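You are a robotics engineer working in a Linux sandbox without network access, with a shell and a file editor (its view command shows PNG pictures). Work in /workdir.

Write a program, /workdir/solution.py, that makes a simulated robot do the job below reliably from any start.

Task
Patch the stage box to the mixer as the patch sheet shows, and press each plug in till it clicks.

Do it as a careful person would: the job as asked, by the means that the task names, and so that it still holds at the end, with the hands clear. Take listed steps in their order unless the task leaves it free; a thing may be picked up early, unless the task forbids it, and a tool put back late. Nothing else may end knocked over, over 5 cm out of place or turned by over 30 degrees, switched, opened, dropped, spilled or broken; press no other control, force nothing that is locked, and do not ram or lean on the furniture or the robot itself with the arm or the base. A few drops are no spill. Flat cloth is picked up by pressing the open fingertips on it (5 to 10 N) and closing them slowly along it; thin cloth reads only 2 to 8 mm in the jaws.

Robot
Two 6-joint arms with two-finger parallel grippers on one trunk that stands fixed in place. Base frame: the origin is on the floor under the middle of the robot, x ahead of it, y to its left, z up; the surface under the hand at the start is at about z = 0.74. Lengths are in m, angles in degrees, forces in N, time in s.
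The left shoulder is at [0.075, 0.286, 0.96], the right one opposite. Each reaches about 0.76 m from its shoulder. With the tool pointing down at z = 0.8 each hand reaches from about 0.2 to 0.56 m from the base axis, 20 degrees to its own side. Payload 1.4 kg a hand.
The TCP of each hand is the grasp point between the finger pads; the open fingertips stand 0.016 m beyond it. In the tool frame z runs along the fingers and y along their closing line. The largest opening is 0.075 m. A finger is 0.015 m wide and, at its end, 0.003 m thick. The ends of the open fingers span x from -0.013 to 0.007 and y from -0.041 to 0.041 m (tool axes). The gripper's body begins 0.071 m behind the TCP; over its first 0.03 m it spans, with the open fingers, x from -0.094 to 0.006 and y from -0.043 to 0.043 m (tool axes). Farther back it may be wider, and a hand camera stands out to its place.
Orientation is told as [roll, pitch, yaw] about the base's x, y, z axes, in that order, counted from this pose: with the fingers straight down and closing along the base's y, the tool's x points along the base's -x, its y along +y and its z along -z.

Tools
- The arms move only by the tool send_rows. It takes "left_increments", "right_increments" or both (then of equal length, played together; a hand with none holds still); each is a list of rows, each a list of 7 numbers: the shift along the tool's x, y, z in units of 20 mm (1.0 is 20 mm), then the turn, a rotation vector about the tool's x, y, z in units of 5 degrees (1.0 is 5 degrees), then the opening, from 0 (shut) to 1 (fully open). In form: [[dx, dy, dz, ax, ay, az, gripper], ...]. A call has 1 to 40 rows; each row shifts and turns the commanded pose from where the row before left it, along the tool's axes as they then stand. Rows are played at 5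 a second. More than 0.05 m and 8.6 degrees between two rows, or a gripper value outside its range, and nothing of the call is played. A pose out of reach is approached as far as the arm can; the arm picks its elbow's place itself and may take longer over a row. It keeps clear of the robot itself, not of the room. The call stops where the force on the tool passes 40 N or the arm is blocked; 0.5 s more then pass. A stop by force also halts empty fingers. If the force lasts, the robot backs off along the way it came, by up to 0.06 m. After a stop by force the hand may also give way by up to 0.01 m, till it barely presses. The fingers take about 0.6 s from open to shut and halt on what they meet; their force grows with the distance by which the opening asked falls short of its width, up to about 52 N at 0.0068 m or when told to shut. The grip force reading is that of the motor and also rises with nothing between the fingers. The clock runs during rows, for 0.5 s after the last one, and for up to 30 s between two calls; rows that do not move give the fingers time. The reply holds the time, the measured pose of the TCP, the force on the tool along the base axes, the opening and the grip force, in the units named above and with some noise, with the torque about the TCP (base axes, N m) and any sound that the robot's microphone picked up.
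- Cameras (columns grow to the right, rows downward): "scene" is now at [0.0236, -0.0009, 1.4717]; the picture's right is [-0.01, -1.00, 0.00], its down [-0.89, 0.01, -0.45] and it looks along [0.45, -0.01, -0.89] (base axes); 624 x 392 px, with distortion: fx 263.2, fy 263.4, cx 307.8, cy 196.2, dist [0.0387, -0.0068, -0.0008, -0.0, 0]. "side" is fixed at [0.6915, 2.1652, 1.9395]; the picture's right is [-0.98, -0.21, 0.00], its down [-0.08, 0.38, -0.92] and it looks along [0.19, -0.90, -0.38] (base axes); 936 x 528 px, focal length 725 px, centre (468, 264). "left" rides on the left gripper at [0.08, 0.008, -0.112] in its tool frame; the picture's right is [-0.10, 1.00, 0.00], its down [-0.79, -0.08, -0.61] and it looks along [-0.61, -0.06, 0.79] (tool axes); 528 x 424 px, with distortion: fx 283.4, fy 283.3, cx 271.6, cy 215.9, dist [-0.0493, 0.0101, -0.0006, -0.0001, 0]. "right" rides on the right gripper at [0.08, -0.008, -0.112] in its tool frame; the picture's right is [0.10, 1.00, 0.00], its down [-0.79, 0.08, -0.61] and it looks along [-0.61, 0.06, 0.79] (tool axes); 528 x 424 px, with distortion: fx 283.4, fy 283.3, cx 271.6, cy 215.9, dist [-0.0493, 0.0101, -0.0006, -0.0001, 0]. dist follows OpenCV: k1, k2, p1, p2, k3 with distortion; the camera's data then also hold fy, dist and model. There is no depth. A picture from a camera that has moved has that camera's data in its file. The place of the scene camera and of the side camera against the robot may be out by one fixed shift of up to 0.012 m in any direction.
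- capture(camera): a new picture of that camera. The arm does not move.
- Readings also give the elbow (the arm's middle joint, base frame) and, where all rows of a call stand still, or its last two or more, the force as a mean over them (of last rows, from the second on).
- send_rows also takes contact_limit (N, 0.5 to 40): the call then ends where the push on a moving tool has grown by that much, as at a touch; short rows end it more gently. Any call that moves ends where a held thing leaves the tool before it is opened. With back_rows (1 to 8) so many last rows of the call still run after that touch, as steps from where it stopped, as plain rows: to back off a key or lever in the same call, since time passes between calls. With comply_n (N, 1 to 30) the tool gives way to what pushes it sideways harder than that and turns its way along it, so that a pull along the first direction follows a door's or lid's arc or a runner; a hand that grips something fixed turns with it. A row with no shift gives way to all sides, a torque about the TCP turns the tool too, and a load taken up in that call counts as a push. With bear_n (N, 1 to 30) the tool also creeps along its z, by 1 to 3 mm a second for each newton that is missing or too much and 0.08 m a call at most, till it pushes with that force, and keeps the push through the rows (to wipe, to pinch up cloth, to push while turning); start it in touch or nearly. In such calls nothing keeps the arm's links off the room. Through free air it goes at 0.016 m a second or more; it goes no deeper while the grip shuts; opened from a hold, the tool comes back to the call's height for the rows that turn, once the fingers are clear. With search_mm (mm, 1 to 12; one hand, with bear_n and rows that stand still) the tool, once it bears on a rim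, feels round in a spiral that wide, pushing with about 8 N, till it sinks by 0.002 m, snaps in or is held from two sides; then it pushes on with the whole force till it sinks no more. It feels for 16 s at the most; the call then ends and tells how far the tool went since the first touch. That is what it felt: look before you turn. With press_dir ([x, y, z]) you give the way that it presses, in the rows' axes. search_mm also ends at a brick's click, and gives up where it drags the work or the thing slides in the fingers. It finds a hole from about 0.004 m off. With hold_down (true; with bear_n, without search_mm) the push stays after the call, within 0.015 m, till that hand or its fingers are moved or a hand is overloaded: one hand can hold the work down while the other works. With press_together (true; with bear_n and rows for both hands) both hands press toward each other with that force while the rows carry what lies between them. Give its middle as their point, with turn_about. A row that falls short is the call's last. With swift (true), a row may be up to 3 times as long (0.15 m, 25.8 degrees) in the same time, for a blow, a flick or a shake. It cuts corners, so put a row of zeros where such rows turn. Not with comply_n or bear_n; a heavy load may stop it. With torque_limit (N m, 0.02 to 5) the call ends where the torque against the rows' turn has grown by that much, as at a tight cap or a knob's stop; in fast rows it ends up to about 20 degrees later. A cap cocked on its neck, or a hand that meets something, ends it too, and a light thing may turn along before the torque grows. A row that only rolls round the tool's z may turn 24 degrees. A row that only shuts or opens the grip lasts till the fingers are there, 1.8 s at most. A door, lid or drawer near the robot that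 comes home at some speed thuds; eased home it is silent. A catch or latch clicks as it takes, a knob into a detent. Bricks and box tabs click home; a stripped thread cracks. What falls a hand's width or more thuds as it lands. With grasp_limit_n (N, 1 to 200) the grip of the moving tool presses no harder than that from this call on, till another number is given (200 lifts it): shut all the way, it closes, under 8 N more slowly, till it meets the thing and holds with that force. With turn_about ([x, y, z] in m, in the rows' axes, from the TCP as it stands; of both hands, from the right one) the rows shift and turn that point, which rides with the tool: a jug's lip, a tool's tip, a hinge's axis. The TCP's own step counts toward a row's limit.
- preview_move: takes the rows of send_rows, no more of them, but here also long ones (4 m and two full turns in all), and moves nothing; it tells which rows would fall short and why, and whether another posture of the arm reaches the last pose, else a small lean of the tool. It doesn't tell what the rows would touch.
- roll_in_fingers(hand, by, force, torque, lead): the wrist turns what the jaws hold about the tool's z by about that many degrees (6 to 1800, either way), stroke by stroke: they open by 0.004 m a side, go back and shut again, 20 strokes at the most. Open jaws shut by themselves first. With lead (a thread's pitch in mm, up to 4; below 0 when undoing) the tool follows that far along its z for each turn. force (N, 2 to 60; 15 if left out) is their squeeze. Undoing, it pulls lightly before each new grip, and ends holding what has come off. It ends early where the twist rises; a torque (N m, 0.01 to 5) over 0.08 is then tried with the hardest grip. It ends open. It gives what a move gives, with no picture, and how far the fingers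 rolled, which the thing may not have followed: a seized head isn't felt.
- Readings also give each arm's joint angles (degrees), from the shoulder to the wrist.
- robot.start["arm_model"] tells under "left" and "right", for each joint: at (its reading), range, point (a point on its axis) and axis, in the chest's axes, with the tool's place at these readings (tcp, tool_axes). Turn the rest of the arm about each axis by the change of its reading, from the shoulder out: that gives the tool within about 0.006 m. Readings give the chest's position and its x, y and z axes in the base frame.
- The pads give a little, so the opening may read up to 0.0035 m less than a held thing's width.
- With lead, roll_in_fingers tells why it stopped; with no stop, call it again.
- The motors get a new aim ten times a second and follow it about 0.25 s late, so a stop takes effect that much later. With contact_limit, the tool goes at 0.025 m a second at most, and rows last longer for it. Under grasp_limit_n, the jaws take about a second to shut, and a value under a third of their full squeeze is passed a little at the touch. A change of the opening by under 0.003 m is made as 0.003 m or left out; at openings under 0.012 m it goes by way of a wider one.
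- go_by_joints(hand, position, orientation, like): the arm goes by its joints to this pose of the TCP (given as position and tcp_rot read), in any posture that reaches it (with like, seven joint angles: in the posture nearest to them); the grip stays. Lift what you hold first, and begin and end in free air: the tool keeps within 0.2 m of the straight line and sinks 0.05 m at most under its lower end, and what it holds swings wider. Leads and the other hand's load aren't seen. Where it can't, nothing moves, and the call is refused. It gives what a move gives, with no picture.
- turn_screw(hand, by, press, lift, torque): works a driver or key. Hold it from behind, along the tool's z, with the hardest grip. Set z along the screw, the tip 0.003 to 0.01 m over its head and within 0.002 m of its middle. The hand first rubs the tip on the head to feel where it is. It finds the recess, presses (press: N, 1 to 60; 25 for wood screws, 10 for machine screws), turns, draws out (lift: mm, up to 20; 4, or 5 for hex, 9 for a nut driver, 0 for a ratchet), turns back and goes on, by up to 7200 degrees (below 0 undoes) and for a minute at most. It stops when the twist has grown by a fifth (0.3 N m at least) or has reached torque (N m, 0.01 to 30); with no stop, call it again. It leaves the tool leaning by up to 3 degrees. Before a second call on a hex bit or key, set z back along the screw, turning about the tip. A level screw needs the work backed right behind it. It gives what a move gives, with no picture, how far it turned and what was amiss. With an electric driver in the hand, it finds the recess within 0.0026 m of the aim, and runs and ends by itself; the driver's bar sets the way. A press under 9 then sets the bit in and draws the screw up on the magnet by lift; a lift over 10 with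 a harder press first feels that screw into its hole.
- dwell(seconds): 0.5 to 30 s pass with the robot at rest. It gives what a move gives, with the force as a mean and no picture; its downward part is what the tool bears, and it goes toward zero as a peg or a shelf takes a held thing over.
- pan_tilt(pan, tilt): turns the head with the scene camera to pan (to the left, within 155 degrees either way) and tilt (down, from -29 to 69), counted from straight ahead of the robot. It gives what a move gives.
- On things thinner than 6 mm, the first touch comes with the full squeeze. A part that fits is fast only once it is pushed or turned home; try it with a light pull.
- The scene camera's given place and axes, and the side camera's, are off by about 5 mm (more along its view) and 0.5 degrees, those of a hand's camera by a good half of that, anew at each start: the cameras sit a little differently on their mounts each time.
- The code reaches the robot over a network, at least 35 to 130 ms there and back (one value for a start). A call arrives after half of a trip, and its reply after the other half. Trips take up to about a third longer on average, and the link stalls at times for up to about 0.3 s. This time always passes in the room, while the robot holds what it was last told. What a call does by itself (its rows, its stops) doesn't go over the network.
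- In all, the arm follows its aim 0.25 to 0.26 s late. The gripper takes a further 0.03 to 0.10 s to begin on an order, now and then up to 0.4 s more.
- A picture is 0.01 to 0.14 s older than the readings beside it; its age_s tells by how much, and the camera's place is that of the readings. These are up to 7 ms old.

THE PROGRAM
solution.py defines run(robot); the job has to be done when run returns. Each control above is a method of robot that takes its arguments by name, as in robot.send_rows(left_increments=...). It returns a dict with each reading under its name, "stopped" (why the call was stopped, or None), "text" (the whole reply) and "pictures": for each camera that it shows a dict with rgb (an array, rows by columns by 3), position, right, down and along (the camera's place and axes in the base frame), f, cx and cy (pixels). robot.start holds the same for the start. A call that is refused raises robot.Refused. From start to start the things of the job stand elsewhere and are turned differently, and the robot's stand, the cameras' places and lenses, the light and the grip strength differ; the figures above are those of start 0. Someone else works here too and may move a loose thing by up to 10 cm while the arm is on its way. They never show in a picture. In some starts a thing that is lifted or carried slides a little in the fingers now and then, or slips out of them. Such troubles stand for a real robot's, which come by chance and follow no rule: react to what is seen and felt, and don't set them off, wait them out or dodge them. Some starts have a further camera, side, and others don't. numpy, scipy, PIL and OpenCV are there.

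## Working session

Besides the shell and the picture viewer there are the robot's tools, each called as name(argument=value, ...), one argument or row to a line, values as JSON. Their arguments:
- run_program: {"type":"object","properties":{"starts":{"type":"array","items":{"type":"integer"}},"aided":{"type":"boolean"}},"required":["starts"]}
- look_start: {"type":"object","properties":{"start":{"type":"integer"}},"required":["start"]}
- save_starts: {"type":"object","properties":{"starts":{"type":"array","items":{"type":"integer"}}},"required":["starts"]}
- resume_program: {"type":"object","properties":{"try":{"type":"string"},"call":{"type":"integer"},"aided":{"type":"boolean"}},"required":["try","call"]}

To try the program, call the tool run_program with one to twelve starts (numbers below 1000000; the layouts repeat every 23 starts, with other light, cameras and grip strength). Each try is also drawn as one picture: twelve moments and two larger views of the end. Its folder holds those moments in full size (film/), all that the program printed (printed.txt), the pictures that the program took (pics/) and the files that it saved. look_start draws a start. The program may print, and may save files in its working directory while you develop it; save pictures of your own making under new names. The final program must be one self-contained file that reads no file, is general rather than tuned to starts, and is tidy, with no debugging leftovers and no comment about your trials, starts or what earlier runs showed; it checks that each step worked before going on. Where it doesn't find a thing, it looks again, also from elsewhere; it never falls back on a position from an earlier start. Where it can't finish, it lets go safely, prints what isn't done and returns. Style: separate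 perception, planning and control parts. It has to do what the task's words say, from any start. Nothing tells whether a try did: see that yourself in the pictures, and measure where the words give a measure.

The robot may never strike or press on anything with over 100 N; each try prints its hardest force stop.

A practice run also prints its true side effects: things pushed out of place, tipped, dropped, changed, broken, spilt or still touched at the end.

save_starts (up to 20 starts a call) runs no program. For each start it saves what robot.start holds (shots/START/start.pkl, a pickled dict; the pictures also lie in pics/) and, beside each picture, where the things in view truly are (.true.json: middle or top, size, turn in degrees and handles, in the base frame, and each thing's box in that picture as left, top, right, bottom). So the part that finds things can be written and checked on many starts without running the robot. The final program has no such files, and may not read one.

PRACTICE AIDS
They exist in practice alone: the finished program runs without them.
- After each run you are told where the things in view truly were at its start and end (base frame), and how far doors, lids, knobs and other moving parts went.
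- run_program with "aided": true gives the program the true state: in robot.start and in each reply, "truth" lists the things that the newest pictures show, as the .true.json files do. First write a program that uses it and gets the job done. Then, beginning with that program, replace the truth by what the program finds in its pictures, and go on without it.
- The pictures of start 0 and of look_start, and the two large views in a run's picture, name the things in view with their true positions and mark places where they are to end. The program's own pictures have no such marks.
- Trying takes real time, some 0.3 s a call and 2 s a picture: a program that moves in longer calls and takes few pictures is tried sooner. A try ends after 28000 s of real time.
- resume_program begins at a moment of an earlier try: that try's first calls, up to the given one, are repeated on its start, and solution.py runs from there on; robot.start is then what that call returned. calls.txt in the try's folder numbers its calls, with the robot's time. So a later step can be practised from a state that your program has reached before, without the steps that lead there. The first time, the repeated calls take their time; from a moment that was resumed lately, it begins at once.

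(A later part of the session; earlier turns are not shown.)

```bash
cd /workdir; ls; cat build.py; wc -l src/*; cat src/00_head.py src/10_geometry.py
```

```text
build.py
dev
kin.py
lib.py
mont.py
pics
runs
shots
solution.py
src
start0
t1.py
t2.py
t3.py
t4.py
t5.py
t6.py
tab.py
v
import glob,sys
parts=[open(f).read() for f in sorted(glob.glob('/workdir/src/*.py'))]
src=''.join(parts).rstrip()+'\n'
open('/workdir/lib.py','w').write(src)
extra=''.join('\n\n'+open(f).read() for f in sys.argv[1:] if f!='-')
if len(sys.argv)>1: open('/workdir/solution.py','w').write(src+extra)
   22 src/00_head.py
  131 src/10_geometry.py
  204 src/20_picture.py
  102 src/30_panels.py
  459 total
"""Patches the stage box to the mixer as the patch sheet shows.

The arms calibrate themselves on the two panels and the sheet is read. Each plug is then picked off the table,
passed from hand to hand until one hand holds its rear end the right way round, lined up over its socket by that
hand's camera and pressed home. Lengths are in metres and angles in radians, unless a name says otherwise.
"""
import cv2
import numpy as np
from scipy.spatial.transform import Rotation

HANDS = ("left", "right")
OTHER = {"left": "right", "right": "left"}
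SIDE = {"left": 1, "right": -1}
MM = 0.001
DEG = np.pi / 180
X, Y, Z = np.eye(3)


class Trouble(Exception):
    """A step did not work out."""


# ======================================================================================================================
# Geometry and kinematics
# ======================================================================================================================

def unit(v):
    return v / np.maximum(np.linalg.norm(v, axis=-1, keepdims=True), 1e-12)


def turn(vector):
    """Rotation matrices of rotation vectors."""
    vector = np.asarray(vector, float)
    return Rotation.from_rotvec(vector.reshape(-1, 3)).as_matrix().reshape(vector.shape[:-1] + (3, 3))


def turn_about(axis, angle):
    return turn(np.asarray(angle, float)[..., None] * axis)


def frame(rotation=np.eye(3), position=(0, 0, 0)):
    """Poses as 4 x 4 matrices."""
    rotation, position = np.asarray(rotation, float), np.asarray(position, float)
    pose = np.zeros(np.broadcast_shapes(rotation.shape[:-2], position.shape[:-1]) + (4, 4))
    pose[..., :3, :3], pose[..., :3, 3], pose[..., 3, 3] = rotation, position, 1
    return pose


def shift(x=0.0, y=0.0, z=0.0):
    return frame(position=(x, y, z))


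def inverse(pose):
    back = np.swapaxes(pose[..., :3, :3], -1, -2)
    return frame(back, -(back @ pose[..., :3, 3:])[..., 0])


def apply(pose, points):
    """Points (n x 3) or one point, carried by a pose or by each of many poses."""
    points = np.asarray(points, float)
    if points.ndim == 1:
        return pose[..., :3, :3] @ points + pose[..., :3, 3]
    return points @ np.swapaxes(pose[..., :3, :3], -1, -2) + pose[..., None, :3, 3]


def step_pose(step):
    """The pose of a shift and a rotation vector."""
    step = np.asarray(step, float)
    return frame(turn(step[..., 3:6]), step[..., :3])


def step_between(a, b):
    """Shift and rotation vector that lead from pose a to pose b, in a's axes."""
    d = inverse(a) @ b
    vector = Rotation.from_matrix(d[..., :3, :3].reshape(-1, 3, 3)).as_rotvec()
    return np.concatenate([d[..., :3, 3], vector.reshape(d.shape[:-2] + (3,))], -1)


def separation(a, b):
    """Distance and angle between poses."""
    step = step_between(a, b)
    return np.linalg.norm(step[..., :3], axis=-1), np.linalg.norm(step[..., 3:], axis=-1)


def straight_path(a, b, count):
    """Poses evenly spaced from a (left out) to b."""
    share = np.arange(1, count + 1)[:, None] / count
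    step = step_between(a, b)
    return a @ step_pose(share * step)


def tool_rotation(roll=0.0, pitch=0.0, yaw=0.0):
    """The tool's axes for an orientation as the robot tells it, in degrees."""
    return Rotation.from_euler("xyz", [roll, pitch, yaw], degrees=True).as_matrix() @ np.diag([-1.0, 1, -1])


JOINT_LOW = np.array([-148, -88, 2, -88, 2, -118]) * DEG
JOINT_HIGH = np.array([173, 118, 175, 88, 178, 118]) * DEG
SHOULDER_OUT, UPPER_ARM, FOREARM, ELBOW_RISE, WRIST_LINK = 0.02, 0.264, 0.245, 0.06, 0.074
TCP_FROM_WRIST = np.array([0.044, 0, 0.166])


def arm_base(hand):
    return np.array([0.06, 0.3 * SIDE[hand], 0.96])


def arm_links(hand, joints):
    """Tool pose and the points shoulder, elbow, forearm's root, forearm's end and wrist, for joint angles (... x 6)."""
    side = SIDE[hand]
    q = np.moveaxis(np.asarray(joints, float), -1, 0)
    swing = turn_about(Z, -side * q[0])
    upper = swing @ turn_about(Y, q[1])
    fore = upper @ turn_about(Y, q[2] - np.pi / 2)
    link = fore @ turn_about(Y, q[3])
    rotation = link @ turn_about(Z, side * (q[4] - np.pi / 2)) @ turn_about(X, -side * q[5]) @ turn(Y * np.pi / 2)
    shoulder = arm_base(hand) + SHOULDER_OUT * swing[..., 0]
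    elbow = shoulder + UPPER_ARM * upper[..., 2]
    root = elbow + ELBOW_RISE * fore[..., 2]
    end = root + FOREARM * fore[..., 0]
    wrist = end + WRIST_LINK * link[..., 0]
    return frame(rotation, wrist + rotation @ TCP_FROM_WRIST), np.stack([shoulder, elbow, root, end, wrist], -2)


def forward(hand, joints):
    return arm_links(hand, joints)[0]


def solve_joints(hand, pose):
    """Joint angles for tool poses, and the margin (as an angle) to the nearest joint limit or to the stretched arm."""
    side = SIDE[hand]
    wrist = pose[..., :3, 3] - pose[..., :3, :3] @ TCP_FROM_WRIST - arm_base(hand)
    swing = np.arctan2(wrist[..., 1], wrist[..., 0])
    cos, sin = np.cos(swing)[..., None], np.sin(swing)[..., None]
    out = cos * pose[..., 0, :3] + sin * pose[..., 1, :3]
    across = cos * pose[..., 1, :3] - sin * pose[..., 0, :3]
    up = pose[..., 2, :3]
    dip = np.arctan2(-up[..., 2], out[..., 2])
    dip = np.where(dip < -2, dip + 2 * np.pi, dip)
    normal = np.sin(dip)[..., None] * out + np.cos(dip)[..., None] * up
    roll = np.arctan2(normal[..., 1], -normal[..., 0])
    reach = np.hypot(wrist[..., 0], wrist[..., 1]) - WRIST_LINK * np.cos(dip) - SHOULDER_OUT
    rise = wrist[..., 2] + WRIST_LINK * np.sin(dip)
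    fore, span = np.hypot(FOREARM, ELBOW_RISE), np.maximum(np.hypot(reach, rise), 1e-6)
    inner = np.arccos(np.clip((UPPER_ARM ** 2 + fore ** 2 - span ** 2) / (2 * UPPER_ARM * fore), -1, 1))
    lift = np.arccos(np.clip((UPPER_ARM ** 2 + span ** 2 - fore ** 2) / (2 * UPPER_ARM * span), -1, 1))
    shoulder = np.pi / 2 - np.arctan2(rise, reach) - lift
    elbow = np.pi - inner + np.arctan2(ELBOW_RISE, FOREARM)
    joints = np.stack([-side * swing, shoulder, elbow, dip - shoulder - elbow + np.pi / 2,
                       np.pi / 2 + side * np.arcsin(np.clip(across[..., 2], -1, 1)), -side * roll], -1)
    margin = np.minimum(joints - JOINT_LOW, JOINT_HIGH - joints).min(-1)
    return joints, np.minimum(margin, (UPPER_ARM + fore - span) * (0.5 * DEG / MM))
```

```bash
cd /workdir; cat src/20_picture.py src/30_panels.py; cat dev/base0.py; cat t5.py; cat mont.py dev/util.py
```

```text
# ======================================================================================================================
# Perception: pictures and edge fitting
# ======================================================================================================================

GRAY = np.ones(3) / 3


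class Picture:
    """One camera picture. `given` is the camera's pose as read, `pose` the best known one."""

    def __init__(self, data, hand=None):
        self.hand = hand
        self.rgb = np.asarray(data["rgb"])[..., :3]
        self.height, self.width = self.rgb.shape[:2]
        self.focal = np.array([data["f"], data.get("fy", data["f"])], float)
        self.centre = np.array([data["cx"], data["cy"]], float)
        self.distortion = np.array(data.get("dist", np.zeros(5)), float)
        u, _, v = np.linalg.svd(np.c_[data["right"], data["down"], data["along"]])
        self.given = self.pose = frame(u @ v, data["position"])
        light = (self.rgb.astype(np.float32) / 255) ** 2.2
        self.light = cv2.GaussianBlur(light / self._white(light), (0, 0), 0.6)
        self._colours = None

    @staticmethod
    def _white(light):
        """The colour of white, from the pale pixels that are not burnt out."""
        pixels = light[::4, ::4].reshape(-1, 3)
        top = pixels.max(1)
        pale = pixels[(pixels.min(1) > 0.5 * top) & (top > 0.08) & (top < 0.93)]
        if len(pale) < 50:
            return np.ones(3, np.float32)
        cast = np.median(pale / pale.mean(1, keepdims=True), 0)
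        return (cast * max(np.percentile(top, 90), 0.2)).astype(np.float32)

    def project(self, points):
        """Pixels of points of the base frame; far outside the picture for those not in front of the lens."""
        local = (points - self.pose[:3, 3]) @ self.pose[:3, :3]
        depth = np.maximum(local[..., 2], 1e-6)
        x, y = np.clip(local[..., 0] / depth, -2, 2), np.clip(local[..., 1] / depth, -2, 2)
        k1, k2, p1, p2, k3 = self.distortion
        r2 = x * x + y * y
        gain = 1 + r2 * (k1 + r2 * (k2 + r2 * k3))
        pixels = np.stack([x * gain + 2 * p1 * x * y + p2 * (r2 + 2 * x * x),
                           y * gain + p1 * (r2 + 2 * y * y) + 2 * p2 * x * y], -1) * self.focal + self.centre
        return np.where(((local[..., 2] > 0.01) & (r2 < 2.5))[..., None], pixels, -1000.0)

    def rays(self, pixels):
        """Unit directions in the base frame through pixels (n x 2)."""
        matrix = np.array([[self.focal[0], 0, self.centre[0]], [0, self.focal[1], self.centre[1]], [0, 0, 1]])
        flat = cv2.undistortPoints(np.asarray(pixels, float).reshape(-1, 1, 2), matrix, self.distortion)[:, 0]
        return unit(np.c_[flat, np.ones(len(flat))]) @ self.pose[:3, :3].T

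    def on_level(self, pixels, height):
        """Where the rays through pixels meet a level plane."""
        rays, eye = self.rays(pixels), self.pose[:3, 3]
        return eye + rays * ((height - eye[2]) / np.minimum(rays[:, 2], -1e-3))[:, None]

    def inside(self, pixels, margin=1):
        return ((pixels[..., 0] >= margin) & (pixels[..., 0] <= self.width - 1 - margin)
                & (pixels[..., 1] >= margin) & (pixels[..., 1] <= self.height - 1 - margin))

    def sample(self, pixels, image=None, method=cv2.INTER_LINEAR):
        image = self.light if image is None else image
        flat = pixels.reshape(-1, 2).astype(np.float32)
        width = min(len(flat), 4096)
        padded = np.resize(flat, (-(-len(flat) // width), width, 2))
        values = cv2.remap(image, padded, None, method).reshape((-1,) + image.shape[2:])
        return values[:len(flat)].reshape(pixels.shape[:-1] + image.shape[2:])

    def flatten(self, pose, x_range, y_range, pitch, image=None):
        """The plane z = 0 of a pose as an image, x upward and y to the left, and the mask of what is in view."""
        x = np.arange(x_range[1], x_range[0], -pitch) - pitch / 2
        y = np.arange(y_range[1], y_range[0], -pitch) - pitch / 2
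        pixels = self.project(pose[:3, 3] + x[:, None, None] * pose[:3, 0] + y[None, :, None] * pose[:3, 1])
        return self.sample(pixels, image), self.inside(pixels)


class Edges:
    """Points on the edges of a model: their tangent, the way to the brighter side, the colour mix in which that side
    is brighter, a weight, and whether either side may be the brighter one."""

    def __init__(self):
        self.parts = []

    def add(self, points, tangent, brighter, mix=GRAY, weight=1.0, either=False):
        points = np.atleast_2d(points)
        columns = [np.broadcast_to(np.asarray(c, float), points.shape) for c in (points, tangent, brighter, mix)]
        self.parts.append(np.hstack(columns + [np.broadcast_to([weight, either], (len(points), 2))]))

    def add_line(self, a, b, spacing, brighter, **more):
        a, b = np.asarray(a, float), np.asarray(b, float)
        count = max(1, round(np.linalg.norm(b - a) / spacing))
        self.add(a + ((np.arange(count) + 0.5) / count)[:, None] * (b - a), unit(b - a), brighter, **more)

    def add_rectangle(self, middle, along, across, spacing, bright=True, **more):
        """A rectangle of half sides `along` and `across`, brighter or darker than its surroundings."""
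        for out, side in ((along, across), (-along, across), (across, along), (-across, along)):
            short = side - 1.0 * MM * unit(side)
            self.add_line(middle + out - short, middle + out + short, spacing, unit(out) * (-1 if bright else 1), **more)

    def add_circle(self, middle, radius, count, bright=True, **more):
        out = ring(np.arange(count) * 2 * np.pi / count)
        self.add(middle + radius * out, np.cross(Z, out), -out if bright else out, **more)

    def table(self):
        return np.vstack(self.parts)


def ring(angles):
    return np.stack([np.cos(angles), np.sin(angles), np.zeros_like(angles)], -1)


def find_edges(picture, pose, edges, reach):
    """Looks for each model edge along its normal in the picture.

    Returns the normals, how far along them (in pixels) the edges were found, and weights (0: not found).
    """
    points = apply(pose, edges[:, :3])
    pixels = picture.project(points)
    tangent = unit(picture.project(points + 1e-4 * edges[:, 3:6] @ pose[:3, :3].T) - pixels)
    normal = np.c_[tangent[:, 1], -tangent[:, 0]]
    brighter = picture.project(points + 1e-4 * edges[:, 6:9] @ pose[:3, :3].T) - pixels
    normal *= np.where((brighter * normal).sum(1) < 0, -1, 1)[:, None]
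    offsets = np.arange(-reach - 1.5, reach + 1.51, 0.5)
    line = pixels[:, None] + offsets[:, None] * normal[:, None]
    light = sum(picture.sample(line + k * tangent[:, None], method=cv2.INTER_CUBIC) for k in (-0.7, 0.7)) / 2
    profile = (light * edges[:, None, 9:12]).sum(-1)
    slope, offsets = profile[:, 2:] - profile[:, :-2], offsets[1:-1]
    slope = np.where(edges[:, 13:14] > 0, np.abs(slope), slope)
    contrast = slope / np.sqrt(np.maximum(light.max(-1)[:, 1:-1], 0) + 0.02)
    peak = (slope[:, 1:-1] >= slope[:, :-2]) & (slope[:, 1:-1] > slope[:, 2:])
    merit = peak * np.minimum(contrast[:, 1:-1], 0.25) * np.exp(-(offsets[1:-1] / reach) ** 2)
    rows, best = np.arange(len(edges)), merit.argmax(1) + 1
    before, at, after = (slope[rows, best + k] for k in (-1, 0, 1))
    found = offsets[best] + 0.25 * (before - after) / np.minimum(before - 2 * at + after, -1e-9)
    weight = np.clip((contrast[rows, best] - 0.02) / 0.08, 0, 1) * (merit.max(1) > 0)
    return normal, found, weight * edges[:, 12] * picture.inside(pixels, reach + 2)


class Fit:
    """A fitted pose, its information matrix (for a shift and a turn in its own axes), and the share of the model's
    edges in view that were found."""

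    def __init__(self, pose, information, share, count):
        self.pose, self.information, self.share, self.count = pose, information, share, count

    def covariance(self):
        return np.linalg.inv(self.information + np.diag([1.0] * 3 + [0.1] * 3))


def fit_pose(pictures, model, pose, stiffness, reaches, prior=None):
    """Fits the pose of a model to its edges in pictures.

    `model(picture, pose)` gives the edges to look for. The pose is drawn toward `prior` (else toward where it starts)
    with the information matrix `stiffness`. Bright areas spread a little in a picture, which is fitted too.
    """
    prior = pose if prior is None else prior
    size = 6 + len(pictures)
    spread = np.full(len(pictures), 0.15)
    for reach in reaches:
        sights = []
        for picture in pictures:
            edges = model(picture, pose)
            normal, found, weight = find_edges(picture, pose, edges, reach)
            pixels = picture.project(apply(pose, edges[:, :3]))
            sights.append((edges, normal, pixels + found[:, None] * normal, weight, picture.inside(pixels, 4)))
        for _ in range(3):
            data, pull, matched, expected = np.zeros((size, size)), np.zeros(size), 0.0, 1e-9
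            for k, (picture, (edges, normal, target, weight, in_view)) in enumerate(zip(pictures, sights)):
                points = apply(pose, edges[:, :3])
                pixels = picture.project(points)
                signed = edges[:, 13] == 0
                error = ((pixels - target) * normal).sum(1) - spread[k] * signed
                slope = np.stack([((picture.project(points + 1e-5 * axis) - pixels) * normal).sum(1) / 1e-5
                                  for axis in pose[:3, :3].T], 1)
                jacobian = np.zeros((len(edges), size))
                jacobian[:, :3], jacobian[:, 3:6], jacobian[:, 6 + k] = slope, np.cross(edges[:, :3], slope), -1.0 * signed
                trust = weight / (1 + (error / (0.15 + 0.15 * reach)) ** 2) / 0.4 ** 2
                data += jacobian.T @ (jacobian * trust[:, None])
                pull += jacobian.T @ (error * trust)
                data[6 + k, 6 + k] += 0.2 ** -2
                pull[6 + k] += (spread[k] - 0.15) * 0.2 ** -2
                matched += (edges[:, 12] * (weight > 0.2 * edges[:, 12]) * (np.abs(error) < 0.8)).sum()
                expected += edges[in_view, 12].sum()
            total = data.copy()
            total[:6, :6] += stiffness
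            pull[:6] += stiffness @ step_between(prior, pose)
            step = -np.linalg.solve(total, pull)
            pose, spread = pose @ step_pose(step[:6]), spread + step[6:]
    information = data[:6, :6] - data[:6, 6:] @ np.linalg.solve(data[6:, 6:], data[6:, :6])
    return Fit(pose, information, matched / expected, matched)


def springs(shifts, turns, about=np.eye(4)):
    """Information matrix of a pose known to within these shifts and turns along the axes of `about`, a frame given in
    the pose's own frame."""
    back = about[:3, :3].T
    carry = np.zeros((6, 6))
    carry[:3, :3] = carry[3:, 3:] = back
    carry[:3, 3:] = back @ np.cross(np.eye(3), about[:3, 3]).T
    spreads = np.r_[np.broadcast_to(shifts, 3), np.broadcast_to(turns, 3)]
    return carry.T @ np.diag(spreads ** -2.0) @ carry


# ======================================================================================================================
# Perception: the mixer and the stage box
# ======================================================================================================================
# A panel's frame lies in its top, in the middle of its row of sockets: z up, the white marks toward -x.

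PANELS = ("mixer", "stage box")
SOCKET_NAMES = {"mixer": "123456", "stage box": "ABCDEF"}
SOCKET_Y = (2.5 - np.arange(6)) * 44 * MM
PANEL_HEIGHT, PANEL_HALF_WIDTH, FLANGE_HEIGHT = 48 * MM, 142 * MM, 0.9 * MM
PANEL_X = {"mixer": (-155 * MM, 25 * MM), "stage box": (-58 * MM, 25 * MM)}
NOMINAL_TABLE = 0.74


def panel_edges(name):
    edges = Edges()
    for y in SOCKET_Y:
        edges.add_rectangle(np.array([-12.85 * MM, y, 1.6 * MM]), 2.25 * MM * X, 2.5 * MM * Y, 1.5 * MM)
        if name == "mixer":
            edges.add_rectangle(np.array([-29.8 * MM, y, 0]), 8.5 * MM * X, 15 * MM * Y, 3 * MM)
            edges.add_circle(np.array([-51.8 * MM, y, 9.2 * MM]), 5.1 * MM, 10, mix=(1, -0.5, -0.5), weight=0.7)
            edges.add_circle(np.array([-76.8 * MM, y, 9.2 * MM]), 5.1 * MM, 10, mix=(-1, 0, 1), weight=0.7)
        else:
            for side in (-1, 1):
                corner = np.array([0, y + side * 13.6 * MM, FLANGE_HEIGHT])
                edges.add_line(corner - 13 * MM * X, corner + 13 * MM * X, 4 * MM, side * Y, mix=(-2, 0, 2), weight=0.7)
    if name == "stage box":
        edges.add_rectangle(np.array([-36.8 * MM, 0, 0]), 17 * MM * X, 138 * MM * Y, 4 * MM, mix=(0.7, 0.3, 0))
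        edges.add_line((25 * MM, -0.135, 0), (25 * MM, 0.135, 0), 8 * MM, X, mix=(1, 0, 0), weight=0.3)
    return edges.table()


PANEL_EDGES = {name: panel_edges(name) for name in PANELS}


def panel_sketch(name, pitch):
    """A rough drawing of the far part of a panel's top, from x = 22 mm toward the robot."""
    scale = 4
    sketch = np.zeros((scale * (112 if name == "mixer" else 80), scale * 284, 3), np.float32)
    sketch[:] = (0.27, 0.27, 0.29) if name == "mixer" else (0.2, 0.35, 0.65)

    def patch(x, y, length, width, colour):
        corners = [(round(scale * (142 - y + k * width / 2)), round(scale * (22 - x + k * length / 2))) for k in (-1, 1)]
        cv2.rectangle(sketch, *corners, colour, -1)

    if name == "stage box":
        patch(-37, 0, 34, 276, (0.9,) * 3)
    for y in SOCKET_Y / MM:
        patch(0, y, 31, 27, (0.2,) * 3)
        patch(0, y, 16, 16, (0.05,) * 3)
        patch(-13, y, 5, 5, (0.9,) * 3)
        if name == "mixer":
            patch(-30, y, 17, 30, (0.9,) * 3)
            patch(-30, y, 11, 8, (0.55,) * 3)
        else:
            patch(-31, y, 13, 10, (0.6,) * 3)
            patch(-47, y, 7, 22, (0.7,) * 3)
    return cv2.resize(sketch, None, fx=MM / scale / pitch, fy=MM / scale / pitch, interpolation=cv2.INTER_AREA)


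def panel_candidates(picture, name, height, count=4):
    """Poses at which a panel's sketch matches the picture best."""
    pitch, x_range, y_range = 2.5 * MM, (-0.3, 0.27), (-0.45, 0.45)

    def detail(image):
        both = np.dstack([image.min(2), image[..., 2] - image[..., 0]])
        return both - cv2.GaussianBlur(both, (0, 0), 5)

    sketch = detail(panel_sketch(name, pitch))
    tones = np.minimum(picture.light, 1) ** 0.45
    found = []
    for yaw in np.arange(-16, 17, 4) * DEG:
        for rise in (-0.012, 0, 0.012):
            plane = frame(turn(yaw * Z), (0.45, -0.05, height + rise))
            flat, seen = picture.flatten(plane, x_range, y_range, pitch, tones)
            seen = cv2.erode(seen.astype(np.uint8), np.ones((7, 7), np.uint8))
            match = cv2.matchTemplate(detail(flat) * seen[..., None], sketch, cv2.TM_CCORR)
            for _ in range(2):
                _, value, _, (column, row) = cv2.minMaxLoc(match)
                cv2.circle(match, (column, row), 8, 0, -1)
                found.append((value, plane @ shift(x_range[1] - row * pitch - 22 * MM,
                                                   y_range[1] - column * pitch - PANEL_HALF_WIDTH)))
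    best = []
    for _, pose in sorted(found, key=lambda item: -item[0]):
        if all(np.linalg.norm(pose[:2, 3] - other[:2, 3]) > 0.02 for other in best):
            best.append(pose)
    return best[:count]


def fit_panel(picture, name, pose, shift_spread, turn_spread, hidden=None):
    """Fits a panel near a pose that is known to within the given spreads; `hidden` masks what the own hand covers."""
    edges = PANEL_EDGES[name]
    pixels = picture.project(apply(pose, edges[:, :3]))
    visible = picture.inside(pixels, -10)
    if hidden is not None:
        visible &= picture.sample(pixels, hidden, cv2.INTER_NEAREST) == 0
    if visible.sum() < 30:
        return Fit(pose, np.zeros((6, 6)), 0.0, 0)
    edges = edges[visible]
    reaches = (9, 6, 4, 3, 2, 2) if shift_spread > 3 * MM else (5, 3, 2, 2)
    return fit_pose([picture], lambda *_: edges, pose, springs(shift_spread, turn_spread), reaches)


import numpy as np, cv2, pickle, time
from scipy.spatial.transform import Rotation as Rot
np.set_printoptions(precision=4,suppress=True,linewidth=200)
R0=np.diag([-1.,1,-1])
def rpy(a): return Rot.from_euler('xyz',a,degrees=True).as_matrix()@R0
def torpy(R): return Rot.from_matrix(R@R0).as_euler('xyz',degrees=True)
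LOG=[]
class Arm:
    def __init__(s,robot,h):
        s.r=robot;s.h=h;s.last=robot.start
        s.p=np.array(robot.start[h+'_position']);s.R=rpy(robot.start[h+'_tcp_rot']);s.g=1.0
    def meas(s):
        return np.array(s.last[s.h+'_position']),rpy(s.last[s.h+'_tcp_rot'])
    def rows(s,p,R,g=None,step=0.03,ang=7,hold=0):
        g=s.g if g is None else g
        rv=Rot.from_matrix(s.R.T@R).as_rotvec()
        n=max(1,int(np.ceil(max(np.linalg.norm(p-s.p)/step,np.degrees(np.linalg.norm(rv))/ang))))
        rows=[];Rc=s.R;dp=(np.array(p)-s.p)/n
        for i in range(n):
            rows.append(list(Rc.T@dp/0.02)+list(np.degrees(rv)/n/5)+[g])
            Rc=Rc@Rot.from_rotvec(rv/n).as_matrix()
        rows+=[[0,0,0,0,0,0,g]]*hold
        s.p=np.array(p,float);s.R=R;s.g=g
        return [[float(x) for x in r] for r in rows]
    def go(s,p,R=None,g=None,step=0.03,ang=7,hold=0,tag='',sync=True,**kw):
        R=s.R if R is None else R
        rows=s.rows(np.array(p,float),R,g,step,ang,hold)
        for i in range(0,len(rows),40):
            s.last=s.r.send_rows(**{s.h+'_increments':rows[i:i+40]},**kw)
            if s.last['stopped']: break
        mp,mR=s.meas();L=s.last;h=s.h
        print(tag,h,'t%.1f'%L['clock'],'cmd',s.p,torpy(s.R).round(1),'err mm',((mp-s.p)*1000).round(1),'deg',np.degrees(Rot.from_matrix(mR@s.R.T).as_rotvec()).round(1),'F',L[h+'_contact_force'],'w',L[h+'_gripper_width'],L[h+'_grip_force'],'stop',L['stopped'],list(L.get('pictures',{})),{k:v for k,v in L.items() if 'sound' in k})
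        extra=[l for l in L['text'].split('\n') if not l.startswith(('left','right','chest','head','clock'))]
        if extra: print('     TEXT',extra)
        if sync and (np.linalg.norm(mp-s.p)>0.007 or L['stopped']): s.p,s.R=mp,mR; print('     resync')
        return s.last
def cap(robot,c,tag=''):
    r=robot.capture(camera=c); LOG.append((tag,c,r)); return r
def dump():
    pickle.dump(LOG,open('log.pkl','wb'))
def truth(r):
    return {t['name']:t for t in r.get('truth',[])}

def show(r,n):
    t=truth(r).get(n); print('   truth',t and {k:v for k,v in t.items() if k not in('box','size')})
from dev.pan import *
items,rel,g=pickle.load(open('dev/ba.pkl','rb'))
def chain(h,q):
    s=1 if h=='left' else -1
    pts=np.array([[0.06,0.3*s,0.919],[0.08,0.3*s,0.96],[0.08,0.3*s,1.224],[0.325,0.3*s,1.284],[0.399,0.3*s,1.324],[0.434,0.3*s,1.284]])
    ax=np.array([[0,0,-s],[0,1,0],[0,1,0],[0,1,0],[0,0,s],[-s,0,0]],float)
    at=[0,0,90,0,90,0];T=np.eye(4);P=[];A=[]
    for k in range(6):
        P.append(ap(T,pts[k]));A.append(T[:3,:3]@ax[k])
        Tk=np.eye(4);Tk[:3,:3]=Rot.from_rotvec(ax[k]*np.radians(q[k]-at[k])).as_matrix();Tk[:3,3]=pts[k]-Tk[:3,:3]@pts[k];T=T@Tk
    return np.array(P),np.array(A)
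for run in rel:
  data=[]
  for r,c,p,T,rd in items:
    if r!=run: continue
    q=np.array(rd[c+'_joint angles'])[[0,1,3,4,5,6]];P,A=chain(c,q);C=camT(p)
    tcp=np.array(rd[c+'_position'])
    ms=[(0.5*(P[1]+P[2]),1.2,2),(0.5*(P[2]+P[3]),1.0,3),(P[4],0.8,4),(0.5*(P[5]+tcp),0.7,6)]
    tq=np.array([sum(np.cross(x-P[j],[0,0,-9.81*m])@A[j] for x,m,n in ms if j<n) for j in range(6)])
    data.append((c,C,T,P,A,tq,q))
  for mode in ('none','cam','joint','joint+cam','joint+cam+sag'):
    def res(x,full=False):
        M=se3(np.r_[x[0],x[1],0.788+x[3],0,0,x[2]]);o=[]
        for c,C,T,P,A,tq,q in data:
            y=x[4:22] if c=='left' else x[22:40]
            dq=y[:6]*('joint' in mode)+y[12:18]*tq*('sag' in mode)
            D=np.eye(4)
            for k in range(6):
                Tk=np.eye(4);Tk[:3,:3]=Rot.from_rotvec(A[k]*dq[k]).as_matrix();Tk[:3,3]=P[k]-Tk[:3,:3]@P[k];D=D@Tk
            Ct=D@C@se3(y[6:12]*('cam' in mode))
            E=Ct@T@np.linalg.inv(M); pt=Ct[:3,3]+0.137*Ct[:3,2]
            o.append(np.r_[(ap(E,pt)-pt)*1000,Rot.from_matrix(E[:3,:3]).as_rotvec(degrees=True)*3])
        if full: return np.array(o)
        pr=np.r_[[0.03]*6,[0.003]*3,[0.006]*3,[0.02]*6]
        return np.r_[np.ravel(o),x[4:]/np.r_[pr,pr],x[3]/0.002]
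    r=least_squares(res,np.r_[0.42,-0.1,np.zeros(38)],x_scale='jac');e=res(r.x,True)
    print(run,mode,'rms',(np.sqrt((e**2).mean(0))/[1,1,1,3,3,3]).round(2),r.x[:4])
    if 'joint+' in mode:
        for y in(r.x[4:22],r.x[22:40]): print('     dq',np.degrees(y[:6]).round(2),'cam',(y[6:9]*1000).round(1),np.degrees(y[9:12]).round(2),'sag',np.degrees(y[12:]).round(2))
import sys, cv2, numpy as np
def mont(ims, cols, out, scale=1, labels=None):
    ims=[cv2.resize(i,None,fx=scale,fy=scale,interpolation=cv2.INTER_CUBIC if scale>1 else cv2.INTER_AREA) for i in ims]
    h=max(i.shape[0] for i in ims); w=max(i.shape[1] for i in ims)
    rows=(len(ims)+cols-1)//cols
    o=np.zeros((rows*h,cols*w,3),np.uint8)
    for k,i in enumerate(ims):
        if i.ndim==2: i=cv2.cvtColor(i,cv2.COLOR_GRAY2BGR)
        y,x=(k//cols)*h,(k%cols)*w
        o[y:y+i.shape[0],x:x+i.shape[1]]=i
        if labels: cv2.putText(o,str(labels[k]),(x+3,y+16),0,0.55,(0,255,255),2)
    cv2.imwrite(out,o)
if __name__=='__main__':
    out,cols,scale=sys.argv[1],int(sys.argv[2]),float(sys.argv[3])
    fs=sys.argv[4:]
    mont([cv2.imread(f) for f in fs],cols,out,scale,[f.split('/')[-1][:-4] if 'shots' not in f else f.split('/')[1] for f in fs])
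import numpy as np, cv2, pickle, json, glob, sys
from scipy.spatial.transform import Rotation as Rot
sys.path.insert(0,'/workdir')
from mont import mont
np.set_printoptions(precision=4,suppress=True,linewidth=200)
def loadpic(f):
    d=json.load(open(f[:-4]+'.json')); d={k:(np.array(v) if isinstance(v,list) else v) for k,v in d.items()}
    d['rgb']=cv2.imread(f)[...,::-1].copy(); d['file']=f; return d
def camT(p):
    T=np.eye(4);R=np.c_[p['right'],p['down'],p['along']];u,_,v=np.linalg.svd(R);T[:3,:3]=u@v;T[:3,3]=p['position'];return T
def projc(p,X):
    x=X[...,0]/X[...,2];y=X[...,1]/X[...,2];k1,k2,p1,p2,k3=p.get('dist',np.zeros(5));r2=x*x+y*y
    g=1+r2*(k1+r2*(k2+r2*k3))
    return np.stack([p['f']*(x*g+2*p1*x*y+p2*(r2+2*x*x))+p['cx'],p.get('fy',p['f'])*(y*g+p1*(r2+2*y*y)+2*p2*x*y)+p['cy']],-1)
def ap(T,X): return np.asarray(X)@T[:3,:3].T+T[:3,3]
def rect(p,Tco,xr,yr,z,res):
    xs=np.arange(xr[1],xr[0],-res);ys=np.arange(yr[1],yr[0],-res)
    X=np.stack(np.broadcast_arrays(xs[:,None],ys[None,:],z+0*xs[:,None]),-1)
    uv=projc(p,ap(Tco,X)).astype(np.float32)
    return cv2.remap(p['rgb'],uv[...,0],uv[...,1],cv2.INTER_CUBIC)[...,::-1].copy()
```

View /workdir/start0/pics/000_scene.png

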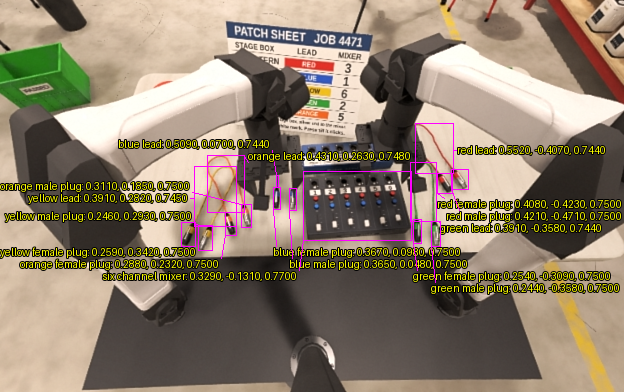

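```bash
cd /workdir; python3 mont.py v/a.png 2 1.5 runs/005_start0/pics/010_left.png runs/005_start0/pics/014_left.png runs/005_start0/pics/011_right.png runs/005_start0/pics/015_right.png; cat t6.py; ls runs runs/007_start9; cat dev/pan.py | head -80
```

```text
from lib import *
import pickle,time
np.set_printoptions(precision=4,suppress=True,linewidth=200)
d=pickle.load(open('shots/0/start.pkl','rb'))
for h in HANDS:
    m=d['arm_model'][h];T=frame(np.array(m['tool_axes']).T,np.array(m['tcp'])+d['chest position'])
    q,mg=solve_joints(h,T);print(q/DEG,m['at'],separation(forward(h,q),T))
M={h:[] for h in HANDS}
for s in range(26):
  d=pickle.load(open(f'shots/{s}/start.pkl','rb'))
  for h in HANDS:
    T=frame(tool_rotation(*d[h+'_tcp_rot']),d[h+'_position']);M[h].append(step_between(T,Picture(d['pictures'][h]).given))
for h in HANDS: print(np.mean(M[h],0).round(5).tolist(),np.std(M[h],0))
for t,c,r in pickle.load(open('runs/006_start7/log.pkl','rb'))[:28:2]:
    p=Picture(r['pictures'][c]);o=''
    t0=time.time()
    for n in PANELS:
        f=max((fit_panel(p,n,T,0.02,0.07) for T in panel_candidates(p,n,0.788)),key=lambda f:f.count)
        o+='%s %.2f %3d %s %s '%(n,f.share,f.count,f.pose[:3,3],np.sqrt(np.diag(f.covariance()))[[0,1,2,4]]*1000)
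    print(o,'%.2f'%(time.time()-t0))
runs:
003_start0
004_start0
005_start0
006_start13
006_start7
007_start9

runs/007_start9:
calls.txt
film
film.png
log.pkl
pics
printed.txt
solution.py
from dev.util import *
from scipy.optimize import least_squares
GEO=dict(pitch=44,mk_x=-13.8,mk_l=6,mk_w=6,mk_z=1,lab_x=-31.5,lab_l=17,lab_w=31,fl_l=32,fl_w=26.5,fl_z=1,fl_x=0,
         st_x=-38,st_l=36,st_w=278,red_x=-52,blue_x=-76,kn_r=6,kn_z=14,hole_r=9.2,hole_x=0,far=23,bpitch=44,bfar=23.5,bw=284,mw=284,scr_x=12,scr_y=9.5)
GRAY=[1/3,1/3,1/3]
def rect_e(cx,cy,l,w,z,ch,tag,step=3,sides='fblr',sign=1):
    o=[]
    for s in sides:
        if s in 'fb':
            n=max(1,int((w-2.5)/step)); d=1 if s=='f' else -1
            o+=[(cx+d*l/2,cy+t*(w-2.5),z,-d*sign,0,ch,tag) for t in (np.arange(n)+.5)/n-.5]
        else:
            n=max(1,int((l-2.5)/step)); d=1 if s=='l' else -1
            o+=[(cx+t*(l-2.5),cy+d*w/2,z,0,-d*sign,ch,tag) for t in (np.arange(n)+.5)/n-.5]
    return o
def circ_e(cx,cy,r,z,ch,tag,n=12,sign=1):
    return [(cx+r*np.cos(a),cy+r*np.sin(a),z,-sign*np.cos(a),-sign*np.sin(a),ch,tag) for a in np.arange(n)*2*np.pi/n]
def model(kind,g,g0=GEO):
    o=[]
    def R(cx,cy,l,w,z,ch,tag,l0,w0,**k):
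        e=rect_e(0,0,l0,w0,z,ch,tag,**k)
        return [(cx+a[0]*l/l0,cy+a[1]*w/w0)+a[2:] for a in e]
    for i in range(6):
        y=(2.5-i)*g['pitch' if kind=='mixer' else 'bpitch']
        o+=R(g['mk_x'],y,g['mk_l'],g['mk_w'],g['mk_z'],GRAY,'mark',6,6,step=1.7)
        o+=circ_e(g['hole_x'],y,g['hole_r'],g['fl_z'],[1,1,1],'hole',sign=-1)
        if kind=='mixer':
            o+=R(g['lab_x'],y,g['lab_l'],g['lab_w'],0,GRAY,'label',17,31)
            o+=circ_e(g['red_x'],y,g['kn_r'],g['kn_z'],[1,-.5,-.5],'knob')
            o+=circ_e(g['blue_x'],y,g['kn_r'],g['kn_z'],[-1,0,1],'knob')
        else:
            o+=R(g['fl_x'],y,g['fl_l'],g['fl_w'],g['fl_z'],[-1,0,1],'flange',32,26.5,sides='flr',sign=-1,step=5)
    if kind=='box':
        o+=R(g['st_x'],0,g['st_l'],g['st_w'],0,[.7,.3,0],'strip',36,278,step=4)
        o+=R(g['bfar']-20,0,40,g['bw'],0,[1,0,0],'rim',40,284,step=8,sides='flr',sign=-1)
    else:
        o+=R(g['far']-80,0,160,g['mw'],0,GRAY,'rim',160,284,step=8,sides='lr',sign=-1)
    P=np.array([a[:3] for a in o])/1000;N=np.array([[a[3],a[4],0] for a in o],float);C=np.array([a[5] for a in o],float)
    return P,N,C,np.array([a[6] for a in o])
def search(p,T,M,reach):
    P,N,C,_=M
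    Xc=ap(T,P);uv=projc(p,Xc)
    t=projc(p,ap(T,P+1e-4*np.cross([0,0,1],N)))-uv; t/=np.linalg.norm(t,axis=1)[:,None]
    n=np.c_[t[:,1],-t[:,0]]; n*=np.sign(((projc(p,ap(T,P+1e-4*N))-uv)*n).sum(1))[:,None]
    s=np.arange(-reach-1,reach+1.01,0.5)
    q=(uv[:,None]+n[:,None]*s[None,:,None]).astype(np.float32)
    if 'sm' not in p: p['sm']=cv2.GaussianBlur(p['rgb'].astype(np.float32),(0,0),0.7)
    v=(cv2.remap(p['sm'],q[...,0],q[...,1],cv2.INTER_CUBIC)*C[:,None]).sum(-1)
    g=v[:,2:]-v[:,:-2];s=s[1:-1]
    k=np.argmax((g*np.exp(-.5*(s/reach)**2))[:,1:-1],1)+1;i=np.arange(len(k))
    for _ in range(2): k=np.clip(k+(g[i,k+1]>g[i,k])-1*(g[i,k-1]>g[i,k]),1,len(s)-2)
    a,b,c=g[i,k-1],g[i,k],g[i,k+1]
    off=s[k]+0.5*np.clip(0.5*(a-c)/np.minimum(a-2*b+c,-1e-6),-1,1)
    H,W=p['rgb'].shape[:2]
    ok=(b>5)&(b>=a)&(b>=c)&(Xc[:,2]>0.02)&(uv[:,0]>reach+2)&(uv[:,0]<W-reach-3)&(uv[:,1]>reach+2)&(uv[:,1]<H-reach-3)&(np.hypot(*(Xc[:,:2]/Xc[:,2:]).T)<1.5)
    return uv+n*off[:,None],n,ok*np.minimum(1,b/25)
def se3(x):
    T=np.eye(4);T[:3,:3]=Rot.from_rotvec(x[3:6]).as_matrix();T[:3,3]=x[:3];return T
def fit(p,T,M,reaches=(8,5,3,2,2)):
    for reach in reaches:
        q,n,w=search(p,T,M,reach);k=w>0
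        if k.sum()<20: return T,0,9
        f=lambda x:np.r_[(((projc(p,ap(T@se3(x),M[0][k]))-q[k])*n[k]).sum(1)-x[6])*w[k],x[:3]/0.02,x[3:6]/0.05]
        r=least_squares(f,np.zeros(7),loss='cauchy',f_scale=reach/6,x_scale=[1e-3]*3+[1e-2]*3+[1]);T=T@se3(r.x)
    e=r.fun[:-6]/w[k]
    return T,(np.abs(e)<.6).sum(),np.median(np.abs(e))
def templ(kind,res):
    g=GEO;x1,x0=(22,-90) if kind=='mixer' else (22,-58)
    s=4;im=np.zeros((int((x1-x0)*s),284*s,3),np.uint8);im[:]=(60,60,66) if kind=='mixer' else (45,70,140)
    def R(cx,cy,l,w,c): cv2.rectangle(im,(int((142-cy-w/2)*s),int((x1-cx-l/2)*s)),(int((142-cy+w/2)*s),int((x1-cx+l/2)*s)),c,-1)
    def C(cx,cy,r,c): cv2.circle(im,(int((142-cy)*s),int((x1-cx)*s)),int(r*s),c,-1)
    if kind=='box': R(g['st_x'],0,g['st_l'],g['st_w'],(200,200,200))
    for i in range(6):
        y=(2.5-i)*44
        R(0,y,32,26,(45,45,45));C(0,y,9,(10,10,10));R(g['mk_x'],y,6,6,(200,)*3)
        if kind=='mixer': R(g['lab_x'],y,17,31,(200,)*3);R(g['lab_x'],y,11,8,(120,)*3)
        else: R(-31,y,13,10,(130,)*3);R(-47,y,7,22,(160,)*3)
    return cv2.resize(im,None,fx=1/s/res,fy=1/s/res,interpolation=cv2.INTER_AREA),x1
def draw(p,T,M,im=None,s=2):
    if im is None: im=cv2.resize(p['rgb'][...,::-1],None,fx=s,fy=s,interpolation=cv2.INTER_CUBIC)
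```

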